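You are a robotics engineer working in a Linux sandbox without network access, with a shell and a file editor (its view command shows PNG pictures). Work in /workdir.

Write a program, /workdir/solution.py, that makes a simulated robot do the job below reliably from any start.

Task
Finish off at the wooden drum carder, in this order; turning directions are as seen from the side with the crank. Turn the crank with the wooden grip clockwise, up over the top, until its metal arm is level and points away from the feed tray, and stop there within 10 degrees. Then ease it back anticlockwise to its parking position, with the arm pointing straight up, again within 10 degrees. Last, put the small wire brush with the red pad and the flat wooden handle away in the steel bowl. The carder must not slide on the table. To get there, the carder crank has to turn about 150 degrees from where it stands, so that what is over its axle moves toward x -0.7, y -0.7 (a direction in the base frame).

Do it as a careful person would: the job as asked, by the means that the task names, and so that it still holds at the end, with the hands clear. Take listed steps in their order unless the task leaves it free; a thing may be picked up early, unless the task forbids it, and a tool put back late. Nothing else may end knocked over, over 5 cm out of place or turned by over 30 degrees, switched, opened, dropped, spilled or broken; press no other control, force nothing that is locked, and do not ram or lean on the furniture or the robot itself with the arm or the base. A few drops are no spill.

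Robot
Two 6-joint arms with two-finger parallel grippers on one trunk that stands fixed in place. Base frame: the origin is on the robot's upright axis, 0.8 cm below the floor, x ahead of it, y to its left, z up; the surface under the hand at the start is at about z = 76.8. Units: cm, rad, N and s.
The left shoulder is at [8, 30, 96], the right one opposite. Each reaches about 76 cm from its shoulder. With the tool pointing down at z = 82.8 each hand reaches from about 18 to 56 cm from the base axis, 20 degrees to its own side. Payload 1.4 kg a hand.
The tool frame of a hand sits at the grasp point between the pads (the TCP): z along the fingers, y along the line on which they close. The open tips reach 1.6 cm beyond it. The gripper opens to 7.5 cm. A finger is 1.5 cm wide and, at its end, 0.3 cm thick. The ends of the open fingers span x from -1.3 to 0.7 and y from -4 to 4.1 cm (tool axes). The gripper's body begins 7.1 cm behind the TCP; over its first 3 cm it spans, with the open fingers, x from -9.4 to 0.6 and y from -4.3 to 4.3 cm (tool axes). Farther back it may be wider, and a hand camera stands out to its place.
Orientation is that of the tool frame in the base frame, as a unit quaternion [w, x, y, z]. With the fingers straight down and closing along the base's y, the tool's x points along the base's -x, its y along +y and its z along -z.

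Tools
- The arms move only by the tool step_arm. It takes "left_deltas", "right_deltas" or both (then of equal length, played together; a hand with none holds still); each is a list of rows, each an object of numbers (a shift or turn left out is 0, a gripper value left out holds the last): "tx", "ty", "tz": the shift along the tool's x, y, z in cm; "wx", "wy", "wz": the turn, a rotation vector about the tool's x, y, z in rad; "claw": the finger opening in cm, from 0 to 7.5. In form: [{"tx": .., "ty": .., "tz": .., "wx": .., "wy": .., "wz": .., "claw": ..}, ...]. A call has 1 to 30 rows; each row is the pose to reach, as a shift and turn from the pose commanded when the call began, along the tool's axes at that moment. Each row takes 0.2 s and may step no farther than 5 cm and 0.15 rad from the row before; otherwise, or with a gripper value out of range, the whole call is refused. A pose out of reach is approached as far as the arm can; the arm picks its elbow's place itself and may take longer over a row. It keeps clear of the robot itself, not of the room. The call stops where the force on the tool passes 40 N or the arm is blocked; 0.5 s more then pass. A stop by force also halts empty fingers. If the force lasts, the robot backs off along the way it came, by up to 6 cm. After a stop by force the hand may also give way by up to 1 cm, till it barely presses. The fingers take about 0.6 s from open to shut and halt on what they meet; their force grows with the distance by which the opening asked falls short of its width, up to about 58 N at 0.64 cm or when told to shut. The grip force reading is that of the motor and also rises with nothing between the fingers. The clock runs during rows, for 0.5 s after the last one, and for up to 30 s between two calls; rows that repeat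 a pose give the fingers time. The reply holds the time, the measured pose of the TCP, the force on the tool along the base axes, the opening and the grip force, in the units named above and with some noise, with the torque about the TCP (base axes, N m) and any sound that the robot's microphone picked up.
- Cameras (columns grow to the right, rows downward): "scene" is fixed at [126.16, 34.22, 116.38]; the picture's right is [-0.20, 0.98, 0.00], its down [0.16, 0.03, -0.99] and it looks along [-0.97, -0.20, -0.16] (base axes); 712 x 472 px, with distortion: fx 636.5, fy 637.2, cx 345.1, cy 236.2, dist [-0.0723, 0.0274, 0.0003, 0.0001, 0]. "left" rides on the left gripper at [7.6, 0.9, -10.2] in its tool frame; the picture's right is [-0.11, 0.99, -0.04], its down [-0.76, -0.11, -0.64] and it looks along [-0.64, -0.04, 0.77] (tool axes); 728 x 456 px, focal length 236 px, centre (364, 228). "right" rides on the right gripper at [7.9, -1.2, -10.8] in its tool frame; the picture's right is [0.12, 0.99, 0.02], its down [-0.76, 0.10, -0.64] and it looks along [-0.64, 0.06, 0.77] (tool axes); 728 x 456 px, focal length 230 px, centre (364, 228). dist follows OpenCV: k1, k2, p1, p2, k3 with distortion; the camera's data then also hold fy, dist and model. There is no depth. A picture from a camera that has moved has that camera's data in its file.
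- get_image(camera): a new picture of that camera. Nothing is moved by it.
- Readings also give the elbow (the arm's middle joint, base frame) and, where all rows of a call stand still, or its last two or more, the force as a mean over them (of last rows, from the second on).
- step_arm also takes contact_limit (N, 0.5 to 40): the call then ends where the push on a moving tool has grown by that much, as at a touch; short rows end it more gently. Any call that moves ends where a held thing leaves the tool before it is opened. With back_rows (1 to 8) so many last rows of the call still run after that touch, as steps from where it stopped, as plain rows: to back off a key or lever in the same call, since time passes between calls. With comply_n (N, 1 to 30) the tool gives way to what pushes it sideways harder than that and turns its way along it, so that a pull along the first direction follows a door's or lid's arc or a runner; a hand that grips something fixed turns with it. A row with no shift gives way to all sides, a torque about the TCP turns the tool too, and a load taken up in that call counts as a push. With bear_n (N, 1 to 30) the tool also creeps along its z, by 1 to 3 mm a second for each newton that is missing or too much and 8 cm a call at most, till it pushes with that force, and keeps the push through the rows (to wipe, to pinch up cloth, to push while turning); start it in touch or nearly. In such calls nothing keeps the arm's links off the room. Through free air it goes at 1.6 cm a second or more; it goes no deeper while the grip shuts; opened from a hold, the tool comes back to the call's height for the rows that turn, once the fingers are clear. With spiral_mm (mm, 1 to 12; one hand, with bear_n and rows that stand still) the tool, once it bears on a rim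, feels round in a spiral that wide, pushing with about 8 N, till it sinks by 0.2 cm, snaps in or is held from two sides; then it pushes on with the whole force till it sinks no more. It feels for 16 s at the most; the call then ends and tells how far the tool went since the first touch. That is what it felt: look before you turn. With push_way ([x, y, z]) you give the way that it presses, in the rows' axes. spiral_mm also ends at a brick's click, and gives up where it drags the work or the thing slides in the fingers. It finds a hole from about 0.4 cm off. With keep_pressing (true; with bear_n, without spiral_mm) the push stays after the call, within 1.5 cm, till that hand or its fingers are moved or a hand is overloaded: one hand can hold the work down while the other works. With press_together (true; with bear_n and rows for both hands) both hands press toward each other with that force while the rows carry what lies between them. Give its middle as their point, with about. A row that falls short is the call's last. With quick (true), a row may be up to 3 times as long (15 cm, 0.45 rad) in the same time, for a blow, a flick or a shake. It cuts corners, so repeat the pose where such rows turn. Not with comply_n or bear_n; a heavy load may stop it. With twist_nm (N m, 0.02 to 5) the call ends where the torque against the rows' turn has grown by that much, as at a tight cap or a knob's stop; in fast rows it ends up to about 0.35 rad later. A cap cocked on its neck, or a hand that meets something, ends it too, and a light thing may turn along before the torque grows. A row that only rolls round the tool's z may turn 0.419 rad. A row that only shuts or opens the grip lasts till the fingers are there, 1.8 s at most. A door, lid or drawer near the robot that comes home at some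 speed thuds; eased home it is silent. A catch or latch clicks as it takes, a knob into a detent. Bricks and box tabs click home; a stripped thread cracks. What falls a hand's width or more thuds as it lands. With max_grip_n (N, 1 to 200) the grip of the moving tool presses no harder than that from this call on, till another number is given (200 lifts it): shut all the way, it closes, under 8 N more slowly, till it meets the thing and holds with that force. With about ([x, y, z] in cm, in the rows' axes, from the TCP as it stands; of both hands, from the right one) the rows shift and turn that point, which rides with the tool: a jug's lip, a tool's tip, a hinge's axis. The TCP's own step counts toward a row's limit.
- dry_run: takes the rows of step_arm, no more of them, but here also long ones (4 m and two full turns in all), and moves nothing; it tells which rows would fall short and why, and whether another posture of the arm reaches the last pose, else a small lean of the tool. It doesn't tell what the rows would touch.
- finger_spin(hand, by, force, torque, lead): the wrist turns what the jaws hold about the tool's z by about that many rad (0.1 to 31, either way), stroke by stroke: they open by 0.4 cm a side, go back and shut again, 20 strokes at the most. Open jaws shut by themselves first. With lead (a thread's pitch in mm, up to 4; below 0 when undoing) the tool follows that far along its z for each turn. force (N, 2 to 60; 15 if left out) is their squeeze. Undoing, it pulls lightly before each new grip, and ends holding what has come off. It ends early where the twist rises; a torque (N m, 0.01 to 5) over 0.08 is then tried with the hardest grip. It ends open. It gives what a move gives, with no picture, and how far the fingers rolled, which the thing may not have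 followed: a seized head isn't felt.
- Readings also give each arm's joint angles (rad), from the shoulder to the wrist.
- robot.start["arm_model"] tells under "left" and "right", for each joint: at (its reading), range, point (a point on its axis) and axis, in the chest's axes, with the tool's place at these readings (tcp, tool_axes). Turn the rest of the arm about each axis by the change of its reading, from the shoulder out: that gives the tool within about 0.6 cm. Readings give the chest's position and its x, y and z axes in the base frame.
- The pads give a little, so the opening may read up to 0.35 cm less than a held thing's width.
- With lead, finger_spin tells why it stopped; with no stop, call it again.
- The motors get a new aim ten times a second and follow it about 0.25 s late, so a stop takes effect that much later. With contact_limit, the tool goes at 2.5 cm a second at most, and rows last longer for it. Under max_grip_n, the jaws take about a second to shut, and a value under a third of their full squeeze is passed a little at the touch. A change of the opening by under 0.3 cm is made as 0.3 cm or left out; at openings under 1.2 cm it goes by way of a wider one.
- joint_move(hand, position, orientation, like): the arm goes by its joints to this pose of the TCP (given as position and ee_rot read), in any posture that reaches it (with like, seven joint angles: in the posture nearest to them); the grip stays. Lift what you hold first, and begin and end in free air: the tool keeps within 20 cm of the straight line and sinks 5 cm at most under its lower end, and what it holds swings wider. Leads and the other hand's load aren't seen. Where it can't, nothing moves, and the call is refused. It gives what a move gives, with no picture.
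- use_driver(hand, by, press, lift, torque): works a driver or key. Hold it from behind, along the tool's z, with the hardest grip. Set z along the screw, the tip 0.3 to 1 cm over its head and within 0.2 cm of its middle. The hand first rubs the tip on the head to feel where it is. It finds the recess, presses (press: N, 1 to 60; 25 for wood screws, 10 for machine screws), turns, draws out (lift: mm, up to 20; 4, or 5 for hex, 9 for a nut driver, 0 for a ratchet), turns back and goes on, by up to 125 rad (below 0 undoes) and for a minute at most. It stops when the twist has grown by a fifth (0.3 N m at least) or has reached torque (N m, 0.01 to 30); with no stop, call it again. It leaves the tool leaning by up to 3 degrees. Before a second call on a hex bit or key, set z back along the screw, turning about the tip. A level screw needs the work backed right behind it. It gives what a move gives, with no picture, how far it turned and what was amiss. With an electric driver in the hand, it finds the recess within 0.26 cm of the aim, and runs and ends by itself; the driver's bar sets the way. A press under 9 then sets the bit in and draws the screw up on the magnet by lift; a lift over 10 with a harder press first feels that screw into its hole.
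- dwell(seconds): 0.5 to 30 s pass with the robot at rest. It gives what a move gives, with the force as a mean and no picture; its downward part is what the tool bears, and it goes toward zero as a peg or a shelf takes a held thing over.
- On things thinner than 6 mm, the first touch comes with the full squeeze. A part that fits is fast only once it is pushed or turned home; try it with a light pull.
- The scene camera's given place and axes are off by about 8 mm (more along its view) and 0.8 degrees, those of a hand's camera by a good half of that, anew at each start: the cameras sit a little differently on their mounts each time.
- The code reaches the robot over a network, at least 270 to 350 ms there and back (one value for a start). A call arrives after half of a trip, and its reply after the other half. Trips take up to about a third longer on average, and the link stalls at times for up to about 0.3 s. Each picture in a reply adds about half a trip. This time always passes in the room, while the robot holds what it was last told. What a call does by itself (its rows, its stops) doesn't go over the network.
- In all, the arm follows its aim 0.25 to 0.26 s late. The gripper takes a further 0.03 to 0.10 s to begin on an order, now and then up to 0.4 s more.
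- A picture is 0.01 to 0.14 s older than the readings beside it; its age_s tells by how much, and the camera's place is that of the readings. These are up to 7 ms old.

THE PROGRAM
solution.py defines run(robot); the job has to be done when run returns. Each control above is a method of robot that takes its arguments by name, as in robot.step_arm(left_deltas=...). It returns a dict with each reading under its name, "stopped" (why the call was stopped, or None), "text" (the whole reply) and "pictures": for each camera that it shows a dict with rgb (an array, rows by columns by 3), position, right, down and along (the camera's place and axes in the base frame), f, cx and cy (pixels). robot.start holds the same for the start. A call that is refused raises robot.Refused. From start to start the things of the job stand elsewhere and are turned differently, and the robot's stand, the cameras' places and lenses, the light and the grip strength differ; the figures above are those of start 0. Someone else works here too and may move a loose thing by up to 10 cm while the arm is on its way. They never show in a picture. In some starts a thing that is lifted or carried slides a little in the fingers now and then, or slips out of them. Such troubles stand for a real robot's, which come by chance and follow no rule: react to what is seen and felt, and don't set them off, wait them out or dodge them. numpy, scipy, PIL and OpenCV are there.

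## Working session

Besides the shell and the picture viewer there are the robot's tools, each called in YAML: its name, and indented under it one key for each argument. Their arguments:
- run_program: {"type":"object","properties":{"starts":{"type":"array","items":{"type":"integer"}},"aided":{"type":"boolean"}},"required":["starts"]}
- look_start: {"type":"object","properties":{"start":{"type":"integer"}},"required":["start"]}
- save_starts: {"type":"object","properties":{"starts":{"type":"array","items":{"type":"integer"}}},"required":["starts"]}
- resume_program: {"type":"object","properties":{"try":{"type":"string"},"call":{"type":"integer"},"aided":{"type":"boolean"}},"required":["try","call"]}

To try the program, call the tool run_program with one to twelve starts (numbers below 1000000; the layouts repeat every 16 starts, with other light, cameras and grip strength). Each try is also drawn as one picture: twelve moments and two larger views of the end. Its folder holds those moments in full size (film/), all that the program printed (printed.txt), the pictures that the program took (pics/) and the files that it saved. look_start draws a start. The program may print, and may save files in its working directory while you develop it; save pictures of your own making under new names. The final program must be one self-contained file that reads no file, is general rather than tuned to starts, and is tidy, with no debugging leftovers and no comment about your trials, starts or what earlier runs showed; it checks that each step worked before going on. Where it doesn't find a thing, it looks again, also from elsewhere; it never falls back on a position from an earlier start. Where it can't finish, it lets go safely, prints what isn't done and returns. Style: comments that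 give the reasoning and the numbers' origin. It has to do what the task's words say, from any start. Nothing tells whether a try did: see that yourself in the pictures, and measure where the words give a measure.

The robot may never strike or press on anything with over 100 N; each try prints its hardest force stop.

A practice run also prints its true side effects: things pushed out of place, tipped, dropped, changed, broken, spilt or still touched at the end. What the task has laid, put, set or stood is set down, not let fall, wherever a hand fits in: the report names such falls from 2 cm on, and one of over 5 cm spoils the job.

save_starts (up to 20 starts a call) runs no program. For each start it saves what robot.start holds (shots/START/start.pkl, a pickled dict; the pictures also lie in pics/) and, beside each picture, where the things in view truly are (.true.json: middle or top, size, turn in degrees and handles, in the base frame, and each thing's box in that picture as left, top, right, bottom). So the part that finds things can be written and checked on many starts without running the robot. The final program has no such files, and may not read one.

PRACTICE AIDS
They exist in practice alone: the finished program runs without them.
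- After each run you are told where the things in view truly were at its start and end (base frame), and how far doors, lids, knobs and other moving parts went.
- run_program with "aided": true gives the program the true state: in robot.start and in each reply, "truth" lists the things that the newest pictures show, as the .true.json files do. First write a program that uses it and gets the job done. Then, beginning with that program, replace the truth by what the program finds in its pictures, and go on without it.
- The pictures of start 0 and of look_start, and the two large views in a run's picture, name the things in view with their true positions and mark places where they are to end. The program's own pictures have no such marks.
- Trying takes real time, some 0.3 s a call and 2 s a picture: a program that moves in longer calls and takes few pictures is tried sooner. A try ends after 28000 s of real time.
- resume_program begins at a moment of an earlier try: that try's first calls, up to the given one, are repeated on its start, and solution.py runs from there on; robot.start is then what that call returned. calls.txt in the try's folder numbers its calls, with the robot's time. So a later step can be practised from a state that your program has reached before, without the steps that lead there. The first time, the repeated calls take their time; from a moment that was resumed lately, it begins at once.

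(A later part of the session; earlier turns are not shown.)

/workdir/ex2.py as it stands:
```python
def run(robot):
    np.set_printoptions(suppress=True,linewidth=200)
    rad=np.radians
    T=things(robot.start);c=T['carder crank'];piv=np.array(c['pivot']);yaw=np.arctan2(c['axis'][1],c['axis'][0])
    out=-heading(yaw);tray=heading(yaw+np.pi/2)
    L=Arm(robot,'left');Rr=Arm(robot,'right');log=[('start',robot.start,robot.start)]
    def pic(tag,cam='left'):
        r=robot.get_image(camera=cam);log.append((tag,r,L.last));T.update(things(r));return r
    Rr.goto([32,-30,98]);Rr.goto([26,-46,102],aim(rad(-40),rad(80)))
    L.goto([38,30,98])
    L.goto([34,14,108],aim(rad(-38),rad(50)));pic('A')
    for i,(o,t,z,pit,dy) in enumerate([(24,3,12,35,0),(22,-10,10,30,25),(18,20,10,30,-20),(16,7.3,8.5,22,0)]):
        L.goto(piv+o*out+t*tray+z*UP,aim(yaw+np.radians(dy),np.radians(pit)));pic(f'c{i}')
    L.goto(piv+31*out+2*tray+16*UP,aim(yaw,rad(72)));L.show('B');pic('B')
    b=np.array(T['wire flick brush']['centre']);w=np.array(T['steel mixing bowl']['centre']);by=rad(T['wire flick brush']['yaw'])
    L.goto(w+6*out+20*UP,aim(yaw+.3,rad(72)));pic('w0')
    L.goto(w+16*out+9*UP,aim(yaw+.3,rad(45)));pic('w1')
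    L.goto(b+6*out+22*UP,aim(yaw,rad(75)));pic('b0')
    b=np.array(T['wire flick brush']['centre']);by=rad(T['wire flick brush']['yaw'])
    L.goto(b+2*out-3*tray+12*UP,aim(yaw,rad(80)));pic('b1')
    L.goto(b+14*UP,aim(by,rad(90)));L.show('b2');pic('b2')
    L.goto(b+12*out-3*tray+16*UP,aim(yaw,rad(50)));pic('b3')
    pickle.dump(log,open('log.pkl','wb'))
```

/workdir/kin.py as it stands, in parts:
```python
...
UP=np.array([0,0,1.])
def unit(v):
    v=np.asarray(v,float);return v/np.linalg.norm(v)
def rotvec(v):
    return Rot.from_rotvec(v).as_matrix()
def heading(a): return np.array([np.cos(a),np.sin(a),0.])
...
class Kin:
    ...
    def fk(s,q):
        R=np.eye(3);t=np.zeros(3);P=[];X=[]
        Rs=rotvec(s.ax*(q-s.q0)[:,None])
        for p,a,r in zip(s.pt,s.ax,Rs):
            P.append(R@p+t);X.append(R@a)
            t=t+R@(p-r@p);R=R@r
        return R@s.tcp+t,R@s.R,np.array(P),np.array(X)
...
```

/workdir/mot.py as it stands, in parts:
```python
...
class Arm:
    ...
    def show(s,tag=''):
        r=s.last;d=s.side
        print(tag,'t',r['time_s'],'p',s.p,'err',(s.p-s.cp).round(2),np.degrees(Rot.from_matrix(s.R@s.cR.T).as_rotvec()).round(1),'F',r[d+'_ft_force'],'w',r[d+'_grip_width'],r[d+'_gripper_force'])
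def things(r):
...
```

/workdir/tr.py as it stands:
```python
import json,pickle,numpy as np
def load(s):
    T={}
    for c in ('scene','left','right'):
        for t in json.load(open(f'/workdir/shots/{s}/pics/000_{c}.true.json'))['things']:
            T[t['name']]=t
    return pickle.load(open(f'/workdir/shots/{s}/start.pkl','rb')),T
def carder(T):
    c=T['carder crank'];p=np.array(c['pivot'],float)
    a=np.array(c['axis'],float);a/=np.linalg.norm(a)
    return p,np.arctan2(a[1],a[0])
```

View /workdir/v/a.png

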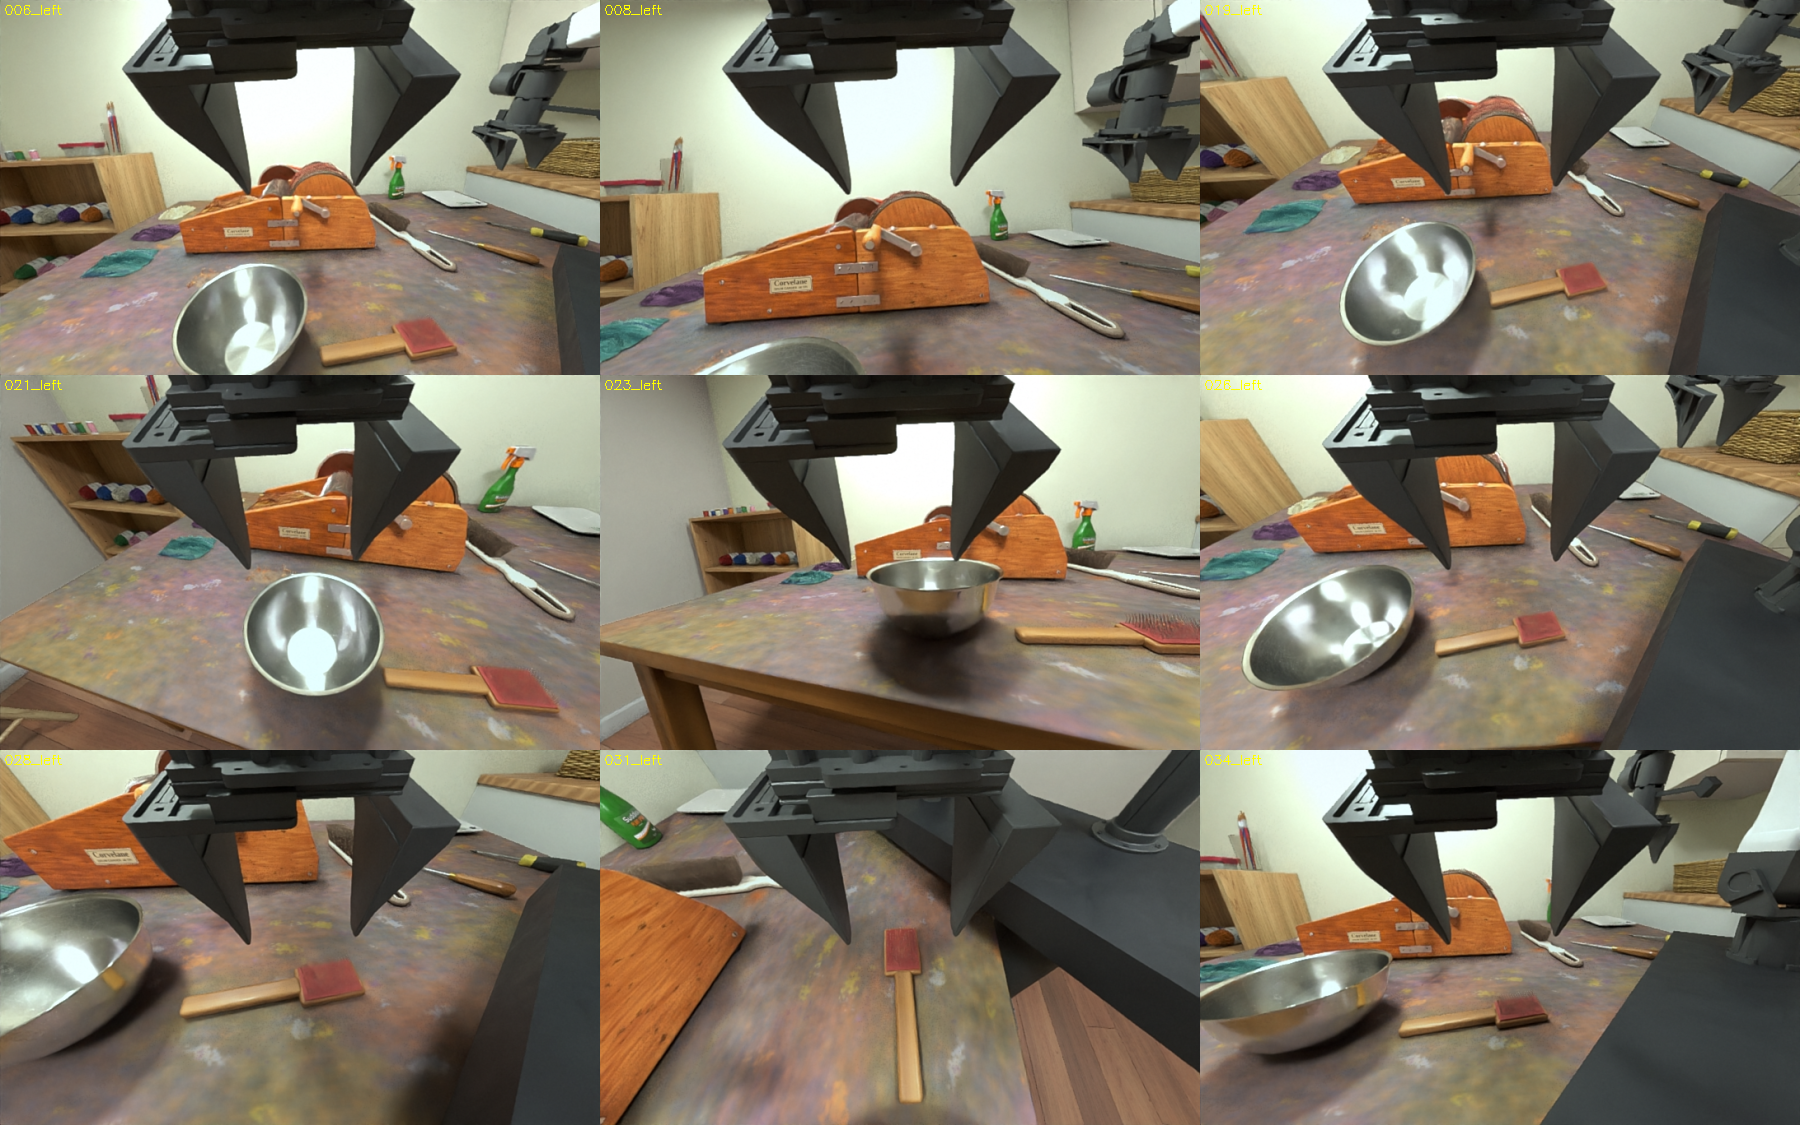

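```bash
cd /workdir; cat > ba.py <<'E'
from kin import *;from tr import *
import cv2,sys
from scipy.optimize import least_squares
from scipy.sparse import lil_matrix
np.set_printoptions(suppress=True,precision=2,linewidth=200)
s=int(sys.argv[1]);log=pickle.load(open(f'runs/003_start{s}/log.pkl','rb'))
P=[r['pictures']['left'] for _,r,_ in log];tags=[l[0] for l in log]
def Rm(p):
    u,_,v=np.linalg.svd(np.column_stack([p['right'],p['down'],p['along']]));return u@v
C=np.array([p['position'] for p in P]);R=np.array([Rm(p) for p in P]);f=P[0]['f'];c0=np.array([364,228.])-.5
med=np.max([p['rgb'].astype(float).mean(2) for p in P],0)
mask=cv2.erode((np.percentile([p['rgb'].astype(float)[...,0] for p in P],75,axis=0)>85).astype(np.uint8),np.ones((9,9)))
sift=cv2.SIFT_create(contrastThreshold=.008)
K=[]
for p in P:
    k,d=sift.detectAndCompute(cv2.cvtColor(p['rgb'],cv2.COLOR_RGB2GRAY),mask);K.append((np.array([q.pt for q in k])-.25,d))
def ray(i,uv): 
    d=np.c_[(uv-c0)/f,np.ones(len(uv))]@R[i].T;return d/np.linalg.norm(d,axis=1)[:,None]
obs=[];X=[]
for i in range(len(P)):
  for j in range(i):
    m=[a for a,b in cv2.BFMatcher().knnMatch(K[i][1],K[j][1],2) if a.distance<.75*b.distance]
    a=K[i][0][[x.queryIdx for x in m]];b=K[j][0][[x.trainIdx for x in m]]
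    if len(a)<12: continue
    k=np.linalg.norm(a-b,axis=1)>4;a=a[k];b=b[k]
    if len(a)<12: continue
    E,inl=cv2.findEssentialMat(a,b,f,tuple(c0),cv2.RANSAC,.999,1.)
    a=a[inl.ravel()>0];b=b[inl.ravel()>0]
    if len(a)<12: continue
    for u,v,d,e in zip(a,b,ray(i,a),ray(j,b)):
        t=np.linalg.lstsq(np.c_[d,-e],C[j]-C[i],rcond=None)[0]
        x=C[i]+t[0]*d;y=C[j]+t[1]*e
        if t.min()>12 and t.max()<300 and np.linalg.norm(x-y)<.08*t.min():
            obs+=[(i,len(X),*u),(j,len(X),*v)];X.append((x+y)/2)
obs=np.array(obs);X=np.array(X);ci=obs[:,0].astype(int);n=len(P);print(len(X),np.bincount(ci))
uv=obs[:,2:];D=np.c_[(uv-c0)/f,np.ones(len(uv))];D/=np.linalg.norm(D,axis=1)[:,None]
def tri(v):
    e=v[:6*n].reshape(n,6);g=v[6*n:]
    RR=rotvec(e[:,3:])@R@rotvec(g[3:]);CC=C+e[:,:3]+R@g[:3]
    d=np.einsum('nij,nj->ni',RR[ci],D);a,b=d[::2],d[1::2];B=CC[ci[1::2]]-CC[ci[::2]]
    num=np.einsum('ni,ni->n',np.cross(a,b),B);den=np.sqrt((np.cross(b,B)**2).sum(1)+(np.cross(a,B)**2).sum(1))
    N=np.cross(a,b);t=np.einsum('ni,ni->n',np.cross(B,b),N)/(N**2).sum(1)
    return num/den*f,CC[ci[::2]]+t[:,None]*a,RR,CC
def res(v):
    r=tri(v)[0]/.3;r=np.sign(r)*np.sqrt(np.log1p(r*r))
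    return np.r_[r,(v[:6*n].reshape(n,6)/[.4,.4,.4,.02,.02,.02]).ravel(),v[6*n:]/[.6,.6,.6,.05,.05,.05]]
v=least_squares(res,np.zeros(6*n+6),x_scale='jac').x
r,X,RR,CC=tri(v);print('med',np.median(abs(r)),'common',v[6*n:6*n+3],np.degrees(v[-3:]))
d,T=load(s);piv,yaw=carder(T);F=np.array([heading(yaw+np.pi/2),-heading(yaw),UP]);O=piv-13.5*UP
Y=((X-O)@F.T)[abs(r)<.5]
def plane(Q,k):
    o=[i for i in range(3) if i!=k]
    s=least_squares(lambda a:Q[:,k]-a[0]-Q[:,o]@a[1:],[np.median(Q[:,k]),0,0],loss='cauchy',f_scale=.2);print(len(Q),s.x,np.median(abs(s.fun)));return s.x
tb=plane(Y[(abs(Y[:,2])<4)&(Y[:,1]>2)&(Y[:,1]<35)&(abs(Y[:,0])<50)],2)
pl=plane(Y[(Y[:,2]>1)&(Y[:,2]<14)&(abs(Y[:,1]+3)<4)&(Y[:,0]>-14)&(Y[:,0]<40)],1)
z=unit([-tb[1],-tb[2],1]);y=unit([-pl[1],1,-pl[2]]);print('perp',np.degrees(y@z));y=unit(y-z*(y@z));G=np.array([np.cross(y,z),y,z])
o=np.array([0,pl[0]+pl[2]*8,tb[0]+8+tb[2]*pl[0]])-8*z
C2=((CC-O)@F.T-o)@G.T;R2=G@F@RR
for i in range(n): print(tags[i],C2[i]-F@(C[i]-O),np.degrees(Rot.from_matrix(R2[i]@(F@R[i]).T).as_rotvec()),np.degrees(Rot.from_matrix((F@R[i]).T@R2[i]).as_rotvec()))
pickle.dump((tags,[p['rgb'] for p in P],C2,R2,f),open(f'v/ba{s}.pkl','wb'))
E
for s in 3 0 8; do python3 ba.py $s; done
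```

```text
2719 [108 858 483 289 249 341 909 548 147 675 366 142 323]
med 0.13308468984568775 common [-0.37  0.6   0.61] [-1.2   0.38 -1.03]
1087 [-0.49 -0.    0.02] 0.14967679151706592
571 [-1.54 -0.01 -0.03] 0.2121070516453189
perp 0.7764017117773153
start [-0.21  1.25 -0.55] [-2.35 -1.17  1.47] [-2.56  0.47 -1.5 ]
A [-0.79  1.45  0.21] [-2.44  0.44  1.13] [-2.38  1.07 -0.8 ]
c0 [-0.71  1.5   0.52] [-2.27  0.8   0.68] [-2.24  0.83 -0.74]
c1 [-0.62  1.25  0.54] [-2.33  1.59  0.32] [-1.5   0.54 -2.35]
c2 [-0.81  1.85  0.63] [-1.58  0.07  0.65] [-1.44  0.75  0.55]
c3 [-0.7   1.67  0.75] [-2.02  0.69  0.41] [-2.    0.66 -0.53]
B [-0.83  1.36 -0.24] [-2.43  0.56  1.37] [-2.42  0.9  -1.2 ]
w0 [-0.61  1.24 -0.2 ] [-2.45 -0.21  1.19] [-2.39  0.76 -1.08]
w1 [-0.48  1.2   0.33] [-2.4  -0.27  0.79] [-2.33  0.85 -0.55]
b0 [-0.91  1.28 -0.36] [-2.4   0.86  1.45] [-2.4   0.69 -1.54]
b1 [-0.77  1.2  -0.36] [-2.19  0.84  1.48] [-2.2   0.56 -1.59]
b2 [-0.96  2.39 -0.35] [-1.78  0.74  1.68] [-0.85  2.37 -0.48]
b3 [-1.01  1.16  0.22] [-2.04  1.67  0.95] [-2.08  0.56 -1.79]
2380 [ 88 800 454 203 221 269 800 251  61 801 401  49 362]
med 0.12185256467551989 common [-0.25 -0.2  -1.13] [ 2.48 -0.84 -0.32]
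1020 [ 0.55  0.02 -0.05] 0.17043360022274945
370 [-4.23  0.01  0.03] 0.23507618196031504
perp 1.283425885698135
start [0.84 3.27 2.68] [ 4.4   4.05 -1.37] [ 5.9  -1.53  0.73]
A [0.61 4.81 2.01] [ 6.26  0.64 -1.19] [ 6.13 -1.85 -0.12]
c0 [0.77 4.1  0.88] [ 5.38  2.   -0.82] [ 5.19 -1.23 -2.28]
c1 [0.81 4.32 0.55] [ 7.62 -0.95 -1.23] [ 6.43 -2.62  3.52]
c2 [-0.64  4.39  0.37] [ 4.73  3.8  -1.41] [ 3.04 -0.9  -5.36]
c3 [ 1.09  3.78 -0.16] [ 5.66  1.89 -0.52] [ 5.62 -0.55 -2.  ]
B [1.05 4.06 2.73] [ 5.47  2.17 -1.25] [ 5.23 -2.69 -1.26]
w0 [-0.29  4.34  2.26] [ 5.11  3.64 -2.1 ] [ 5.55 -3.51 -0.83]
w1 [0.46 4.15 0.84] [ 3.65  4.53 -0.96] [ 4.66 -1.76 -3.16]
b0 [1.01 3.95 2.68] [ 6.18  0.73 -1.4 ] [ 6.02 -2.1   0.06]
b1 [1.14 3.62 2.34] [ 6.34  0.29 -1.33] [ 6.22 -1.77  0.5 ]
b2 [1.36 3.13 0.83] [ 4.59  0.55 -1.27] [-2.08 -3.93 -1.8 ]
b3 [0.84 4.87 1.13] [ 6.26 -0.01 -1.3 ] [ 6.1  -1.89  0.15]
2401 [ 72 501 460 301 271 332 611 434  70 561 559 509 121]
med 0.1338412210749984 common [-0.55  0.08  0.1 ] [ 0.76 -0.17 -1.46]
801 [ 0.91 -0.01 -0.03] 0.20768904815590428
669 [-3.18 -0.    0.03] 0.19738533562678087
perp -0.053073834703949
start [-0.79  1.74  1.19] [1.   1.53 1.78] [ 1.87  0.77 -1.55]
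A [-1.29  2.5   0.91] [1.78 1.47 0.72] [ 2.09  0.34 -1.17]
c0 [-0.98  2.44  0.42] [2.7  0.75 0.29] [ 2.72  0.17 -0.72]
c1 [-0.68  2.12  0.02] [ 2.48 -0.58 -0.37] [ 1.99 -0.56  1.53]
c2 [-1.    2.59  0.39] [2.6  2.18 0.15] [ 1.76  0.31 -2.89]
c3 [-0.87  2.43  0.05] [ 2.84  1.07 -0.25] [ 2.83 -0.13 -1.1 ]
B [-1.13  2.31  0.54] [2.32 0.71 0.92] [ 2.34  0.32 -1.08]
w0 [-0.94  2.03  0.6 ] [1.96 1.24 0.84] [ 2.24  0.33 -0.98]
w1 [-0.87  2.48  0.68] [2.05 1.82 0.23] [ 2.51  0.07 -1.12]
b0 [-1.15  2.22  0.31] [ 2.62 -0.03  0.89] [ 2.64  0.66 -0.48]
b1 [-1.    2.17 -0.06] [ 2.65 -0.22  1.09] [ 2.69  0.88 -0.5 ]
b2 [-1.01  2.2  -0.08] [ 2.61 -0.26  1.14] [ 2.67  0.84 -0.58]
b3 [-0.08  1.95 -0.46] [ 2.4  -1.03  0.61] [0.21 1.4  2.28]
```

```bash
cd /workdir; cat > ortho.py <<'E'
from kin import *;from tr import *
import cv2
def ortho(s,tag,o,u,v,ur,vr,k,step=5):
    tags,ims,C,R,f=pickle.load(open(f'v/ba{s}.pkl','rb'));i=tags.index(tag)
    U,V=np.meshgrid(np.arange(ur[0],ur[1],1/k),np.arange(vr[1],vr[0],-1/k))
    X=(np.array(o)+U[...,None]*u+V[...,None]*v-C[i])@R[i]
    uv=(X[...,:2]/X[...,2:]*f+[363.5,227.5]).astype(np.float32)
    im=cv2.remap(ims[i],uv[...,0],uv[...,1],cv2.INTER_CUBIC)[...,::-1].copy()
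    for a in range(int(ur[0]),int(ur[1])+1):
      for b in range(int(vr[0]),int(vr[1])+1):
        x,y=int(round((a-ur[0])*k)),int(round((vr[1]-b)*k))
        cv2.circle(im,(x,y),2 if a%step==0 and b%step==0 else 0,(255,255,0),-1)
        if a%step==0 and b==int(vr[0]): cv2.putText(im,str(a),(x-8,y-6),0,.45,(255,255,255))
        if b%step==0 and a==int(ur[0]): cv2.putText(im,str(b),(x+4,y+4),0,.45,(255,255,255))
    return im
if __name__=='__main__':
    ex,ey,ez=np.eye(3)
    a=ortho(8,'c0',[0,0,0],ex,ez,(-20,45),(-1,25),20)
    d,T=load(3);piv,yaw=carder(T);F=np.array([heading(yaw+np.pi/2),-heading(yaw),UP]);O=piv-13.5*UP
    b=F@(T['wire flick brush']['centre']-O)+[0,2.3,0];b[2]=1.0;u=F@heading(np.radians(T['wire flick brush']['yaw']))
    c=ortho(3,'b1',b,u,np.cross(ez,u),(-13,13),(-4,4),25)
    b[2]=0
    c2=ortho(3,'w1',b,u,ez,(-13,13),(-3,5),25)
    w=F@(T['steel mixing bowl']['centre']-O)+[0,2.3,0];w[2]=0
    e=ortho(8,'w1',w,ex,ez,(-13,13),(-3,13),25)
    cv2.imwrite('v/a.png',np.vstack([a,np.hstack([np.vstack([c,c2]),e])]))
E
python3 ortho.py
```

```text
(no output)
```

View /workdir/v/a.png

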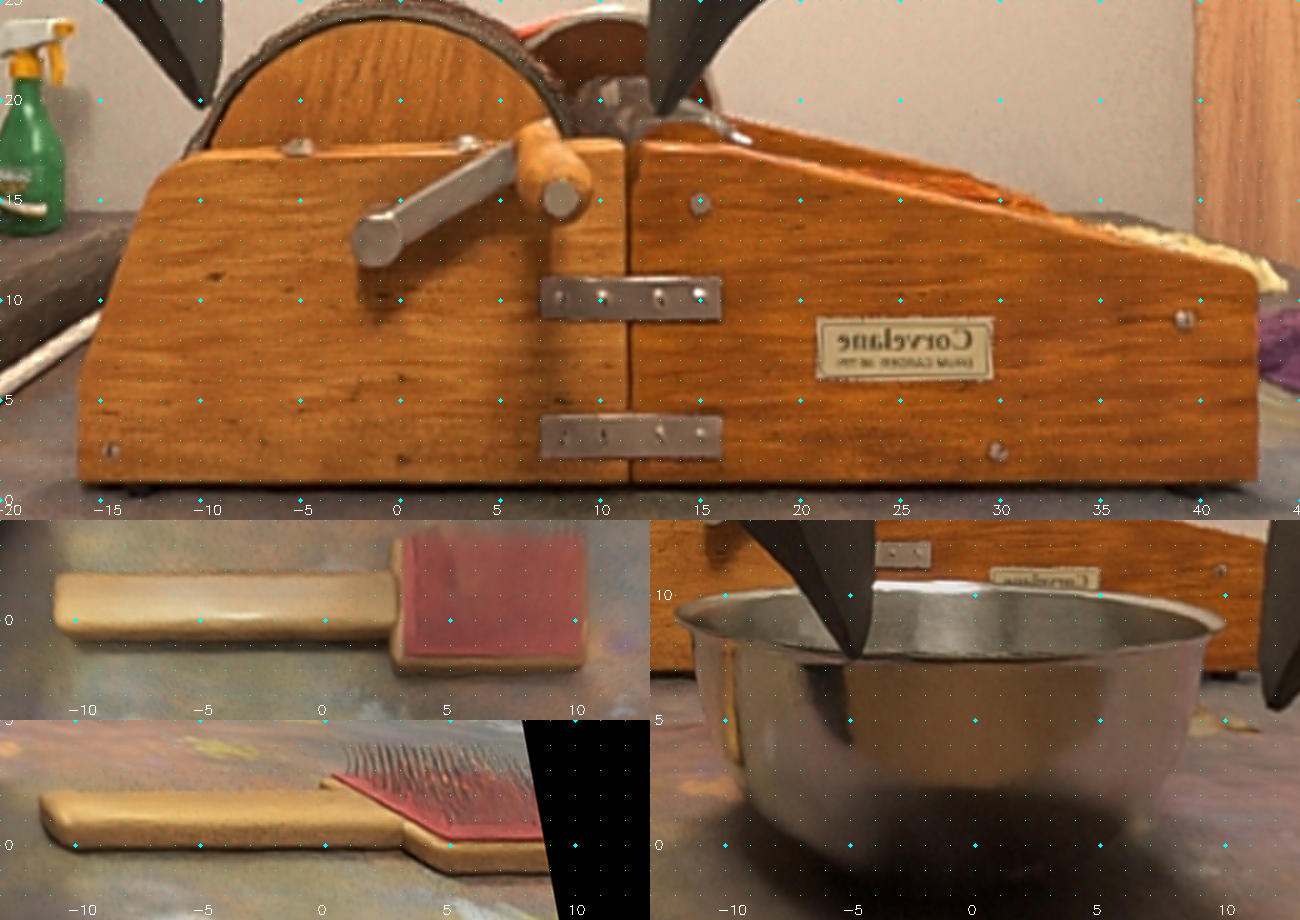

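```bash
cd /workdir; cat > t3.py <<'E'
from kin import *;from tr import *
from scipy.optimize import least_squares
np.set_printoptions(suppress=True,precision=2,linewidth=200)
def Rm(p):
    u,_,v=np.linalg.svd(np.column_stack([p['right'],p['down'],p['along']]));return u@v
for s in (0,3,8):
    log=pickle.load(open(f'runs/003_start{s}/log.pkl','rb'));tags,ims,C,R,f=pickle.load(open(f'v/ba{s}.pkl','rb'))
    d,T=load(s);K=Kin(d,'left');piv,yaw=carder(T);F=np.array([heading(yaw+np.pi/2),-heading(yaw),UP]);O=piv-13.5*UP-1.9*F[1]
    Q=[np.array(l['left_joint angles'])[K.use] for _,_,l in log];P=[r['pictures']['left'] for _,r,_ in log]
    print('fk-read',np.array([K.fk(q)[0]-l[2]['left_position'] for q,l in zip(Q,log)]).T)
    def res(v,show=False):
        r=[]
        for q,p,c,Rt in zip(Q,P,C,R):
            p0,R0=K.fk(q)[:2];p1,R1=K.fk(q+v[:6])[:2]
            cc=p1+R1@(R0.T@(p['position']-p0)+v[6:9]);RR=R1@R0.T@Rm(p)@rotvec(v[9:12])
            G=rotvec(v[13:16])
            r.append(np.r_[F@(cc-O)-G@c*(1+v[12])-v[16:19],np.degrees(Rot.from_matrix(F@RR@(G@Rt).T).as_rotvec())])
        if show: return np.array(r)
        return np.r_[np.ravel(r)/.2,v/np.r_[[.05]*6,[.4]*3,[.006]*3,.02,.005,.005,.005,1,.3,.2]]
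    v=least_squares(res,np.zeros(19)).x
    print(s,np.degrees(v[:6]),v[6:9],np.degrees(v[9:12]),v[12]*100,np.degrees(v[13:16]),v[16:]);print(res(v,1).T)
E
python3 t3.py
```

```text
fk-read [[-0.04 -0.02 -0.04  0.02 -0.02  0.01  0.01 -0.02 -0.01 -0.03 -0.01  0.01 -0.  ]
 [-0.   -0.02 -0.05 -0.01  0.03 -0.06  0.03  0.   -0.06 -0.01 -0.02 -0.01  0.01]
 [ 0.02  0.01 -0.01 -0.02  0.01  0.02 -0.02  0.02  0.02 -0.01 -0.04  0.   -0.01]]
0 [ 0.25  0.96 -2.69  7.87 -0.48 -1.12] [ 0.2  -0.17 -0.63] [0.55 0.32 0.36] -1.6924289514011714 [0.08 0.17 0.11] [-1.42  0.12  0.07]
[[-0.07  0.07 -0.17 -0.07  0.85 -0.32 -0.47  0.41 -0.07 -0.1  -0.13 -0.12  0.14]
 [ 0.03  0.07  0.14  0.04 -0.2   0.08  0.31 -0.15 -0.38  0.27  0.22 -0.05 -0.31]
 [ 0.12 -0.23 -0.02  0.15 -0.03  0.24 -0.46 -0.42  0.18 -0.17  0.11  0.14  0.46]
 [ 0.4   0.04  0.03 -0.6  -0.86 -0.11  0.25 -0.13 -0.09  0.18  0.15  0.77  0.19]
 [ 0.25  0.16  0.15  0.38 -0.55  0.1  -0.02 -0.11 -0.18 -0.04 -0.05 -0.11  0.03]
 [-0.16 -0.05 -0.18  0.33  0.64 -0.26 -0.2   0.71 -0.18 -0.08 -0.17 -0.23  0.05]]
fk-read [[ 0.06 -0.01  0.03 -0.04  0.02  0.05  0.01  0.01  0.01  0.01  0.    0.02 -0.02]
 [ 0.03 -0.02 -0.01  0.01 -0.    0.05 -0.02 -0.01  0.01 -0.04 -0.01 -0.01 -0.01]
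 [ 0.01 -0.02  0.05 -0.05  0.02 -0.05  0.01  0.02 -0.01  0.01  0.03  0.01 -0.04]]
3 [-0.37 -0.36  0.11 -1.62 -0.32  1.18] [-0.58 -0.24  0.04] [-0.21 -0.16 -0.09] 0.39432667299578744 [ 0.22  0.22 -0.04] [ 0.35 -0.38 -0.  ]
[[-0.01 -0.02 -0.06 -0.09  0.15  0.05 -0.03  0.05  0.01  0.02 -0.06  0.    0.  ]
 [ 0.01 -0.1  -0.04 -0.03  0.   -0.06 -0.01  0.05  0.02 -0.02 -0.01 -0.03  0.05]
 [ 0.07 -0.13 -0.06 -0.04  0.1   0.02 -0.    0.02 -0.09  0.06  0.06  0.13 -0.14]
 [ 0.21  0.1  -0.03 -0.16 -0.15 -0.25  0.13  0.04  0.04  0.18  0.01 -0.01  0.  ]
 [ 0.01  0.03  0.03  0.04 -0.01 -0.02 -0.03 -0.01  0.    0.05  0.06  0.04 -0.04]
 [ 0.1  -0.17 -0.06  0.25 -0.08 -0.05 -0.03  0.16  0.07 -0.07 -0.03 -0.12  0.02]]
fk-read [[ 0.    0.    0.04 -0.03 -0.05  0.03 -0.02  0.04  0.03 -0.01  0.02 -0.01  0.  ]
 [ 0.   -0.07  0.02 -0.05 -0.07  0.01 -0.02 -0.   -0.01  0.   -0.01 -0.01 -0.07]
 [-0.01  0.02 -0.06  0.05 -0.03 -0.05 -0.04  0.   -0.03 -0.04  0.01 -0.09  0.02]]
8 [-0.25  0.81 -0.32  2.33 -0.83  1.13] [-0.44 -0.4   0.1 ] [-0.33 -0.15 -0.07] -0.9904936760927041 [-0.2   0.94 -0.  ] [ 0.    0.06 -0.07]
[[ 0.2   0.03 -0.03 -0.05 -0.06  0.01 -0.06 -0.05 -0.01  0.05  0.05  0.06 -0.14]
 [ 0.14 -0.27 -0.07  0.03  0.07  0.02 -0.12  0.04 -0.07 -0.01  0.09  0.09  0.09]
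 [-0.24 -0.05 -0.13 -0.14 -0.05  0.01  0.01  0.04 -0.16  0.05  0.23  0.25  0.09]
 [-0.01  0.23 -0.12 -0.15 -0.17 -0.27  0.27  0.14 -0.18  0.14  0.12  0.17 -0.11]
 [ 0.08  0.04  0.16  0.14 -0.19 -0.   -0.    0.   -0.17  0.06  0.11  0.15 -0.15]
 [-0.4  -0.2  -0.13  0.4  -0.07  0.09 -0.01  0.09  0.06  0.09 -0.01 -0.06  0.3 ]]
```

```bash
cd /workdir; mkdir -p src; cat > src/a_head.py <<'E'
"""Finish off at the drum carder: turn the crank level, park it upright, put the brush in the bowl.

Lengths are in cm, angles in rad unless a name says otherwise.
"""
import itertools

import cv2
import numpy as np
from scipy.optimize import least_squares
from scipy.spatial.transform import Rotation

DEG = np.pi / 180
UP = np.array([0.0, 0.0, 1.0])


class Trouble(Exception):
    """A step cannot be finished; the message says why."""


# ---------------------------------------------------------------- poses (4 x 4 matrices)

def pose(shift=(0, 0, 0), turn=(0, 0, 0)):
    """The pose with this shift and rotation vector; arrays of them give an array of poses."""
    shift, turn = np.broadcast_arrays(np.asarray(shift, float), np.asarray(turn, float))
    result = np.zeros(shift.shape[:-1] + (4, 4))
    result[..., :3, :3] = Rotation.from_rotvec(turn.copy()).as_matrix()
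    result[..., :3, 3] = shift
    result[..., 3, 3] = 1
    return result


def carry(frame, points):
    """Points given in a frame (or in each of several), expressed in that frame's parent."""
    return np.asarray(points, float) @ np.swapaxes(frame[..., :3, :3], -1, -2) + frame[..., None, :3, 3]


def inv(frame):
    return np.linalg.inv(frame)


def turn_of(frame):
    return Rotation.from_matrix(frame[..., :3, :3]).as_rotvec()


def yaw_of(frame):
    return np.arctan2(frame[1, 0], frame[0, 0])


def levelled(frame):
    return pose(frame[:3, 3], yaw_of(frame) * UP)


def apart(a, b):
    return np.linalg.norm(a[:3, 3] - b[:3, 3])


def pointing(place, yaw, dip):
    """A tool pose: fingers toward yaw, dipped under the level, closing sideways, camera beneath."""
    return pose(place, yaw * UP) @ pose(turn=(0, 90 * DEG + dip, 0))


E
cat > src/b_vision.py <<'E'
# ---------------------------------------------------------------- outlines of the things

# How the colour changes on stepping into an outline: weights of the change in log red, green and
# blue, and of the size of that change whichever way it goes. A difference of logs is the same
# under any brightness and colour cast.
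WOOD = (1, 0, -1, 0)
NOT_WOOD = (-1, 0, 1, 0)
PALE_WOOD = (0.8, 0.7, -1.3, 0.15)
RED = (1.5, -1.5, 0, 0)
STEEL = (0.1, 0.1, 0.1, 0.5)


class Outline:
    """Points on a thing's edges in its own frame, each with the way inward and a colour change."""

    def __init__(self, *parts):
        self.points, self.along, self.inward, self.colour = (np.vstack(column) for column in zip(*parts))


def edges(corners, colour, plane, spacing):
    """Samples along a line through corners in a plane's x and y, with the inside to its left."""
    points, along = [], []
    corners = np.c_[corners, np.zeros(len(corners))]
    for a, b in zip(corners, corners[1:]):
        length = np.linalg.norm(b - a)
        count = max(1, round(length / spacing))
        points += [a + (b - a) * (k + 0.5) / count for k in range(count)]
        along += [(b - a) / length] * count
    axes = plane[:3, :3].T
    return carry(plane, points), along @ axes, np.cross(UP, along) @ axes, np.tile(colour, (len(points), 1))


def rectangle(x0, x1, y0, y1):
    return [(x0, y0), (x1, y0), (x1, y1), (x0, y1), (x0, y0)]


def arc(x, y, radius, pieces, start=0, end=360):
    angles = np.linspace(start, end, pieces + 1) * DEG
    return np.c_[x + radius * np.cos(angles), y + radius * np.sin(angles)]


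def upright(y):
    return pose((0, y, 0), (90 * DEG, 0, 0))


def flat(z):
    return pose((0, 0, z))


AXLE_HEIGHT = 13.5
CRANK_RADIUS = 8.47
CARDER = Outline(
    edges([(-9.6, 17.0), (-11.4, 15.6), (-15, 5.6), (-15, 0.8), (43, 0.8), (43, 10.8)], WOOD, upright(0), 1.2),
    edges(rectangle(7.75, 16.6, 8.9, 10.85), NOT_WOOD, upright(0.1), 0.9),
    edges(rectangle(7.75, 16.6, 2.07, 4.05), NOT_WOOD, upright(0.1), 0.9),
    edges(rectangle(21.3, 30.1, 5.95, 9.0), NOT_WOOD, upright(0), 0.9),
    edges(arc(0, AXLE_HEIGHT, 9.2, 14, 40, 145), WOOD, upright(-2.6), 2),
    edges(arc(0, AXLE_HEIGHT, 1.05, 5, 200, 340), NOT_WOOD, upright(4.3), 2))
CRANK = Outline(
    edges([(0.75, 1), (0.75, 6.5)], NOT_WOOD, upright(4.0), 0.5),
    edges([(-0.75, 6.5), (-0.75, 1)], NOT_WOOD, upright(4.0), 0.5),
    edges(arc(0, CRANK_RADIUS, 0.65, 12), NOT_WOOD, upright(12.5), 2))
RIM_RADIUS = 9.7
RIM_HEIGHT = 9.3
BOWL = Outline(edges(arc(0, 0, RIM_RADIUS, 72), STEEL, flat(RIM_HEIGHT), 2))
BRUSH_BACK = edges([(3, 1.25), (-10.75, 1.25), (-10.75, -1.25), (3, -1.25), (3, -2.6), (10.75, -2.6),
                    (10.75, 2.6), (3, 2.6), (3, 1.25)], PALE_WOOD, flat(0.7), 0.7)
BRUSH = Outline(BRUSH_BACK, edges(rectangle(3.4, 10.4, -2.25, 2.25), RED, flat(1.4), 0.6))


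# ---------------------------------------------------------------- finding outlines in a picture

class View:
    """A hand camera's picture, where it was taken, and which pixels the gripper leaves free."""

    def __init__(self, picture, camera):
        self.camera = camera
        self.focal = picture["f"]
        self.centre = np.array([picture["cx"], picture["cy"]]) - 0.5
        # The added 15 of 255 keeps the grain of dark parts from passing for colour.
        self.log = np.log(np.asarray(picture["rgb"], np.float32) + 15)
        self.free = np.ones(self.log.shape[:2], np.float32)

    def project(self, points):
        local = (points - self.camera[:3, 3]) @ self.camera[:3, :3]
        return local[..., :2] / np.maximum(local[..., 2:], 0.5) * self.focal + self.centre

    def hide(self, corners, margin_px):
        """Leave out what a convex body with these corners covers."""
        hull = cv2.convexHull(self.project(corners).astype(np.int32))
        cv2.fillConvexPoly(self.free, hull, 0)
        cv2.polylines(self.free, [hull], True, 0, 2 * margin_px)

    @staticmethod
    def sample(image, pixels):
        grid = pixels.reshape(-1, pixels.shape[-2], 2).astype(np.float32)
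        return cv2.remap(image, grid, None, cv2.INTER_LINEAR).reshape(pixels.shape[:-1] + (-1,))

    def lay(self, outline, frames):
        """The pixels of an outline's points and the unit normals toward its inside."""
        pixels, ahead, within = (self.project(carry(frames, outline.points + 0.1 * way))
                                 for way in (0, outline.along, outline.inward))
        normals = (ahead - pixels)[..., ::-1] * (1, -1)
        normals *= np.sign(np.sum(normals * (within - pixels), -1, keepdims=True))
        return pixels, normals / (np.linalg.norm(normals, axis=-1, keepdims=True) + 1e-9)

    def contrast(self, image, outline, pixels, step):
        """How much the colour changes the expected way across these pixels, and which are seen."""
        change = self.sample(image, pixels + step) - self.sample(image, pixels - step)
        seen = (self.sample(self.free, pixels + step) * self.sample(self.free, pixels - step))[..., 0] > 0.99
        size = np.linalg.norm(change, axis=-1)
        return seen * (np.sum(change * outline.colour[:, :3], -1) + size * outline.colour[:, 3]), seen

    def match(self, outline, frames, slack_px):
        """A score under 1 for each pose; each point's vote saturates, so no glint can carry it."""
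        image = cv2.GaussianBlur(self.log, (0, 0), slack_px / 2)
        scores = []
        for batch in np.array_split(frames, len(frames) // 2000 + 1):
            pixels, normals = self.lay(outline, batch)
            contrast, _ = self.contrast(image, outline, pixels, normals * slack_px)
            scores.append(np.mean(contrast / (np.abs(contrast) + 0.25), -1))
        return np.concatenate(scores)

    def snap(self, outline, frame, height, height_sd, tilt_sd):
        """Pull a pose onto the nearest edges, held loosely level and at the given height.

        Returns the pose and the share of the outline's points that end on an edge.
        """
        image = cv2.GaussianBlur(self.log, (0, 0), 0.8)
        nudges = 1e-3 * np.eye(6)
        for reach in (10, 10, 7, 7, 5, 4, 3, 3, 3):
            pixels, normals = self.lay(outline, frame)
            offsets = np.arange(-reach, reach + 0.1, 0.25)
            contrast, _ = self.contrast(image, outline, pixels + offsets[:, None, None] * normals, 1.2 * normals)
            best = np.argmax(contrast * (1 - 0.3 * (offsets[:, None] / reach) ** 2), 0)
            gap, strength = offsets[best], np.clip(contrast.max(0) / 0.2, 0, 1)
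            nudged = self.project(carry(frame @ pose(nudges[:, :3], nudges[:, 3:]), outline.points))
            slope = np.sum((nudged - pixels) * normals, -1).T / 1e-3
            up = frame[2, :3]
            hold = np.array([[*up / height_sd, 0, 0, 0], [0, 0, 0, 0, -1 / tilt_sd, 0], [0, 0, 0, 1 / tilt_sd, 0, 0]])
            owed = np.array([(height - frame[2, 3]) / height_sd, -up[0] / tilt_sd, -up[1] / tilt_sd])
            step = np.zeros(6)
            for _ in range(4):
                # Neighbouring points err together, so each counts as if it were 2 px unsure.
                weight = strength / (1 + ((gap - slope @ step) / (reach / 4)) ** 2) / 4
                step = np.linalg.solve(slope.T * weight @ slope + hold.T @ hold + 0.05 * np.eye(6),
                                       slope.T * weight @ gap + hold.T @ owed)
            frame = frame @ pose(step[:3], step[3:])
        return frame, float(np.mean((strength > 0.4) & (np.abs(gap) < 1.5)))

    def find(self, outline, guess, spread, yaw_spread, height_sd, tilt_sd):
        """The best pose of a thing on the table within spread and yaw_spread of a guess."""
        random = np.random.default_rng(0)
        count = 12000 if spread > 6 else 3000
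        scale = np.array([spread, spread, 2 * height_sd, 1.5 * tilt_sd, 1.5 * tilt_sd, yaw_spread])

        def frames(tries):
            return pose(tries[:, :3]) @ guess @ pose(turn=tries[:, 5:] * UP) @ pose(turn=tries[:, 3:] * (1, 1, 0))

        # Scatter tries, then breed from the best with ever less jitter and ever less slack.
        tries = random.uniform(-1, 1, (count, 6)) * scale
        jitter = np.minimum(scale / 2, (1.5, 1.5, 1, 0.03, 0.03, 0.15 if yaw_spread > 1 else 0.06))
        for slack_px, shrink in ((6, 1), (5, 0.7), (4, 0.4)):
            best = tries[np.argsort(-self.match(outline, frames(tries), slack_px))[:100]]
            brood = np.repeat(best, 20, 0) + random.normal(size=(2000, 6)) * jitter * shrink
            tries = np.vstack([best, np.clip(brood, -scale, scale)])
        tries = tries[np.argsort(-self.match(outline, frames(tries), 3))]
        fits = []
        while len(tries) and len(fits) < 6:
            fits.append(self.snap(outline, frames(tries[:1])[0], guess[2, 3], height_sd, tilt_sd))
            tries = tries[np.linalg.norm((tries - tries[0]) * (1, 1, 1, 10, 10, 10), axis=1) > 2]
        return max(fits, key=lambda fit: fit[1])


def camera_pose(picture):
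    axes = np.column_stack([picture["right"], picture["down"], picture["along"]])
    return pose(picture["position"], Rotation.from_matrix(axes).as_rotvec())


def box(xs, ys, zs):
    return np.array(list(itertools.product(xs, ys, zs)), float)


def gripper_bodies(opening):
    """Corners of the two wedge-shaped fingers and of the body behind them, in the tool's frame."""
    half = opening / 2
    finger = np.vstack([box((-1.3, 0.7), (half, half + 0.3), [1.6]), box((-9.4, 0.6), (half, half + 2.4), [-6.5])])
    return finger, finger * (1, -1, 1), box((-9.4, 0.6), (-5.5, 5.5), (-6.3, -10))


E
cat > dev.py <<'E'
import glob,pickle,time,json,sys
from tr import load
exec(''.join(open(f).read() for f in sorted(glob.glob('/workdir/src/*.py'))))
np.set_printoptions(suppress=True,precision=2,linewidth=200)
def true_carder(T):
    c=T['carder crank'];yaw=np.arctan2(c['axis'][1],c['axis'][0])
    return pose(c['pivot'],(yaw+np.pi/2)*UP)@pose((0,-1.9,-13.5))
def true_thing(t): return pose([*t['centre'][:2],t['foot_top_z'][0]],t['yaw']*DEG*UP)
def mkview(r,l,side='left'):
    p=r['pictures'][side];v=View(p,camera_pose(p));v.rgb=p['rgb']
    tool=pose(l[side+'_position'],Rotation.from_quat(l[side+'_ee_rot'],scalar_first=True).as_rotvec())
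    for b in gripper_bodies(l[side+'_grip_width']): v.hide(carry(tool,b),10)
    return v
def draw(v,items,k=2,crop=None,label=''):
    im=cv2.resize((np.clip(np.exp(v.log)-15,0,255)*(.6+.4*v.free[...,None])+(1-v.free[...,None])*[0,0,50]).astype(np.uint8)[...,::-1],None,fx=k,fy=k,interpolation=cv2.INTER_CUBIC)
    P=[]
    for (o,f),col in zip(items,[(0,255,0),(255,255,0),(255,0,255),(255,0,0)]):
        px=(v.project(carry(f,o.points))+.5)*k;P.append(px)
        for x,y in np.clip(px,-9999,9999): cv2.circle(im,(int(x),int(y)),1,col,-1)
    if crop:
        P=np.clip(np.vstack(P),0,im.shape[1::-1]);c=(P.min(0)+P.max(0))/2;s=max(((P.max(0)-P.min(0))+40)/crop)
        M=np.array([[-s,0,c[0]+s*crop[0]/2],[0,-s,c[1]+s*crop[1]/2]])
        im=cv2.warpAffine(im,M,crop,flags=cv2.WARP_INVERSE_MAP|cv2.INTER_LINEAR)
    else: im=im[::-1,::-1].copy()
    cv2.putText(im,label,(3,13),0,.45,(0,255,255));return im
def sheet(ims,cols,f='/workdir/v/a.png'):
    ims=list(ims)
    while len(ims)%cols: ims.append(ims[0]*0)
    cv2.imwrite(f,np.vstack([np.hstack(ims[i:i+cols]) for i in range(0,len(ims),cols)]))
E
cat > t4.py <<'E'
from dev import *
ims=[]
for s in (0,3,8):
    d,T=load(s);tc=true_carder(T)
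    for tag,r,l in pickle.load(open(f'runs/003_start{s}/log.pkl','rb')):
        if tag not in('A','c0','c1','c2','c3'): continue
        v=mkview(r,l);t=time.time()
        if tag=='A': f,q=v.find(CARDER,pose((62,-15,76.3),45*DEG*UP),25,25*DEG,3.5,3*DEG)
        else: f,q=v.find(CARDER,tc,5,6*DEG,2.5,4*DEG)
        e=inv(tc)@f;print(s,tag,round(q,2),e[:3,3],turn_of(e)/DEG,round(time.time()-t,1))
        if s==8 and tag in('c1','c2','c3','c0'): ims.append(draw(v,[(CARDER,f),(CRANK,f@pose((0,0,13.5),(0,60*DEG,0)))],crop=(728,400)))
        elif tag=='A' and s<8: ims.append(cv2.resize(draw(v,[(CARDER,f)]),(728,400),interpolation=cv2.INTER_AREA))
sheet(ims,2)
E
python3 t4.py
```

```text
0 A 0.81 [ 0.15 -2.78  5.56] [-1.92 -0.17  0.32] 0.6
0 c0 0.82 [ 0.79 -2.11  4.03] [-2.37 -1.76  0.29] 0.3
0 c1 0.8 [-2.14 -0.93  5.94] [-6.82  1.92 -0.74] 0.3
0 c2 0.69 [ 3.86 -2.93  2.17] [-2.27 -3.69  1.27] 0.3
0 c3 0.79 [ 0.05 -1.92  3.91] [-4.56 -1.88  0.24] 0.3
3 A 0.91 [ 0.46  2.31 -2.33] [ 5.14 -0.05 -1.99] 0.6
3 c0 0.83 [ 0.95  1.71 -1.99] [ 4.29 -0.41 -1.37] 0.4
3 c1 0.83 [ 0.29  2.98 -0.7 ] [ 2.09 -0.5  -2.13] 0.3
3 c2 0.73 [ 0.63  0.91 -1.57] [ 3.14 -0.14 -0.7 ] 0.3
3 c3 0.72 [ 1.01  0.85 -1.89] [ 2.64 -0.62 -0.63] 0.3
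8 A 0.87 [0.61 0.24 1.55] [ 2.3  -1.15 -1.42] 0.6
8 c0 0.82 [ 0.28 -0.39  1.99] [ 0.13 -0.43 -0.79] 0.3
8 c1 0.81 [-1.64  1.47  2.62] [-2.63  1.73 -1.55] 0.3
8 c2 0.76 [ 1.23 -0.93  0.55] [-1.42 -2.11 -0.08] 0.3
8 c3 0.79 [ 0.55 -0.62  1.73] [-1.83 -0.88 -0.02] 0.3
```

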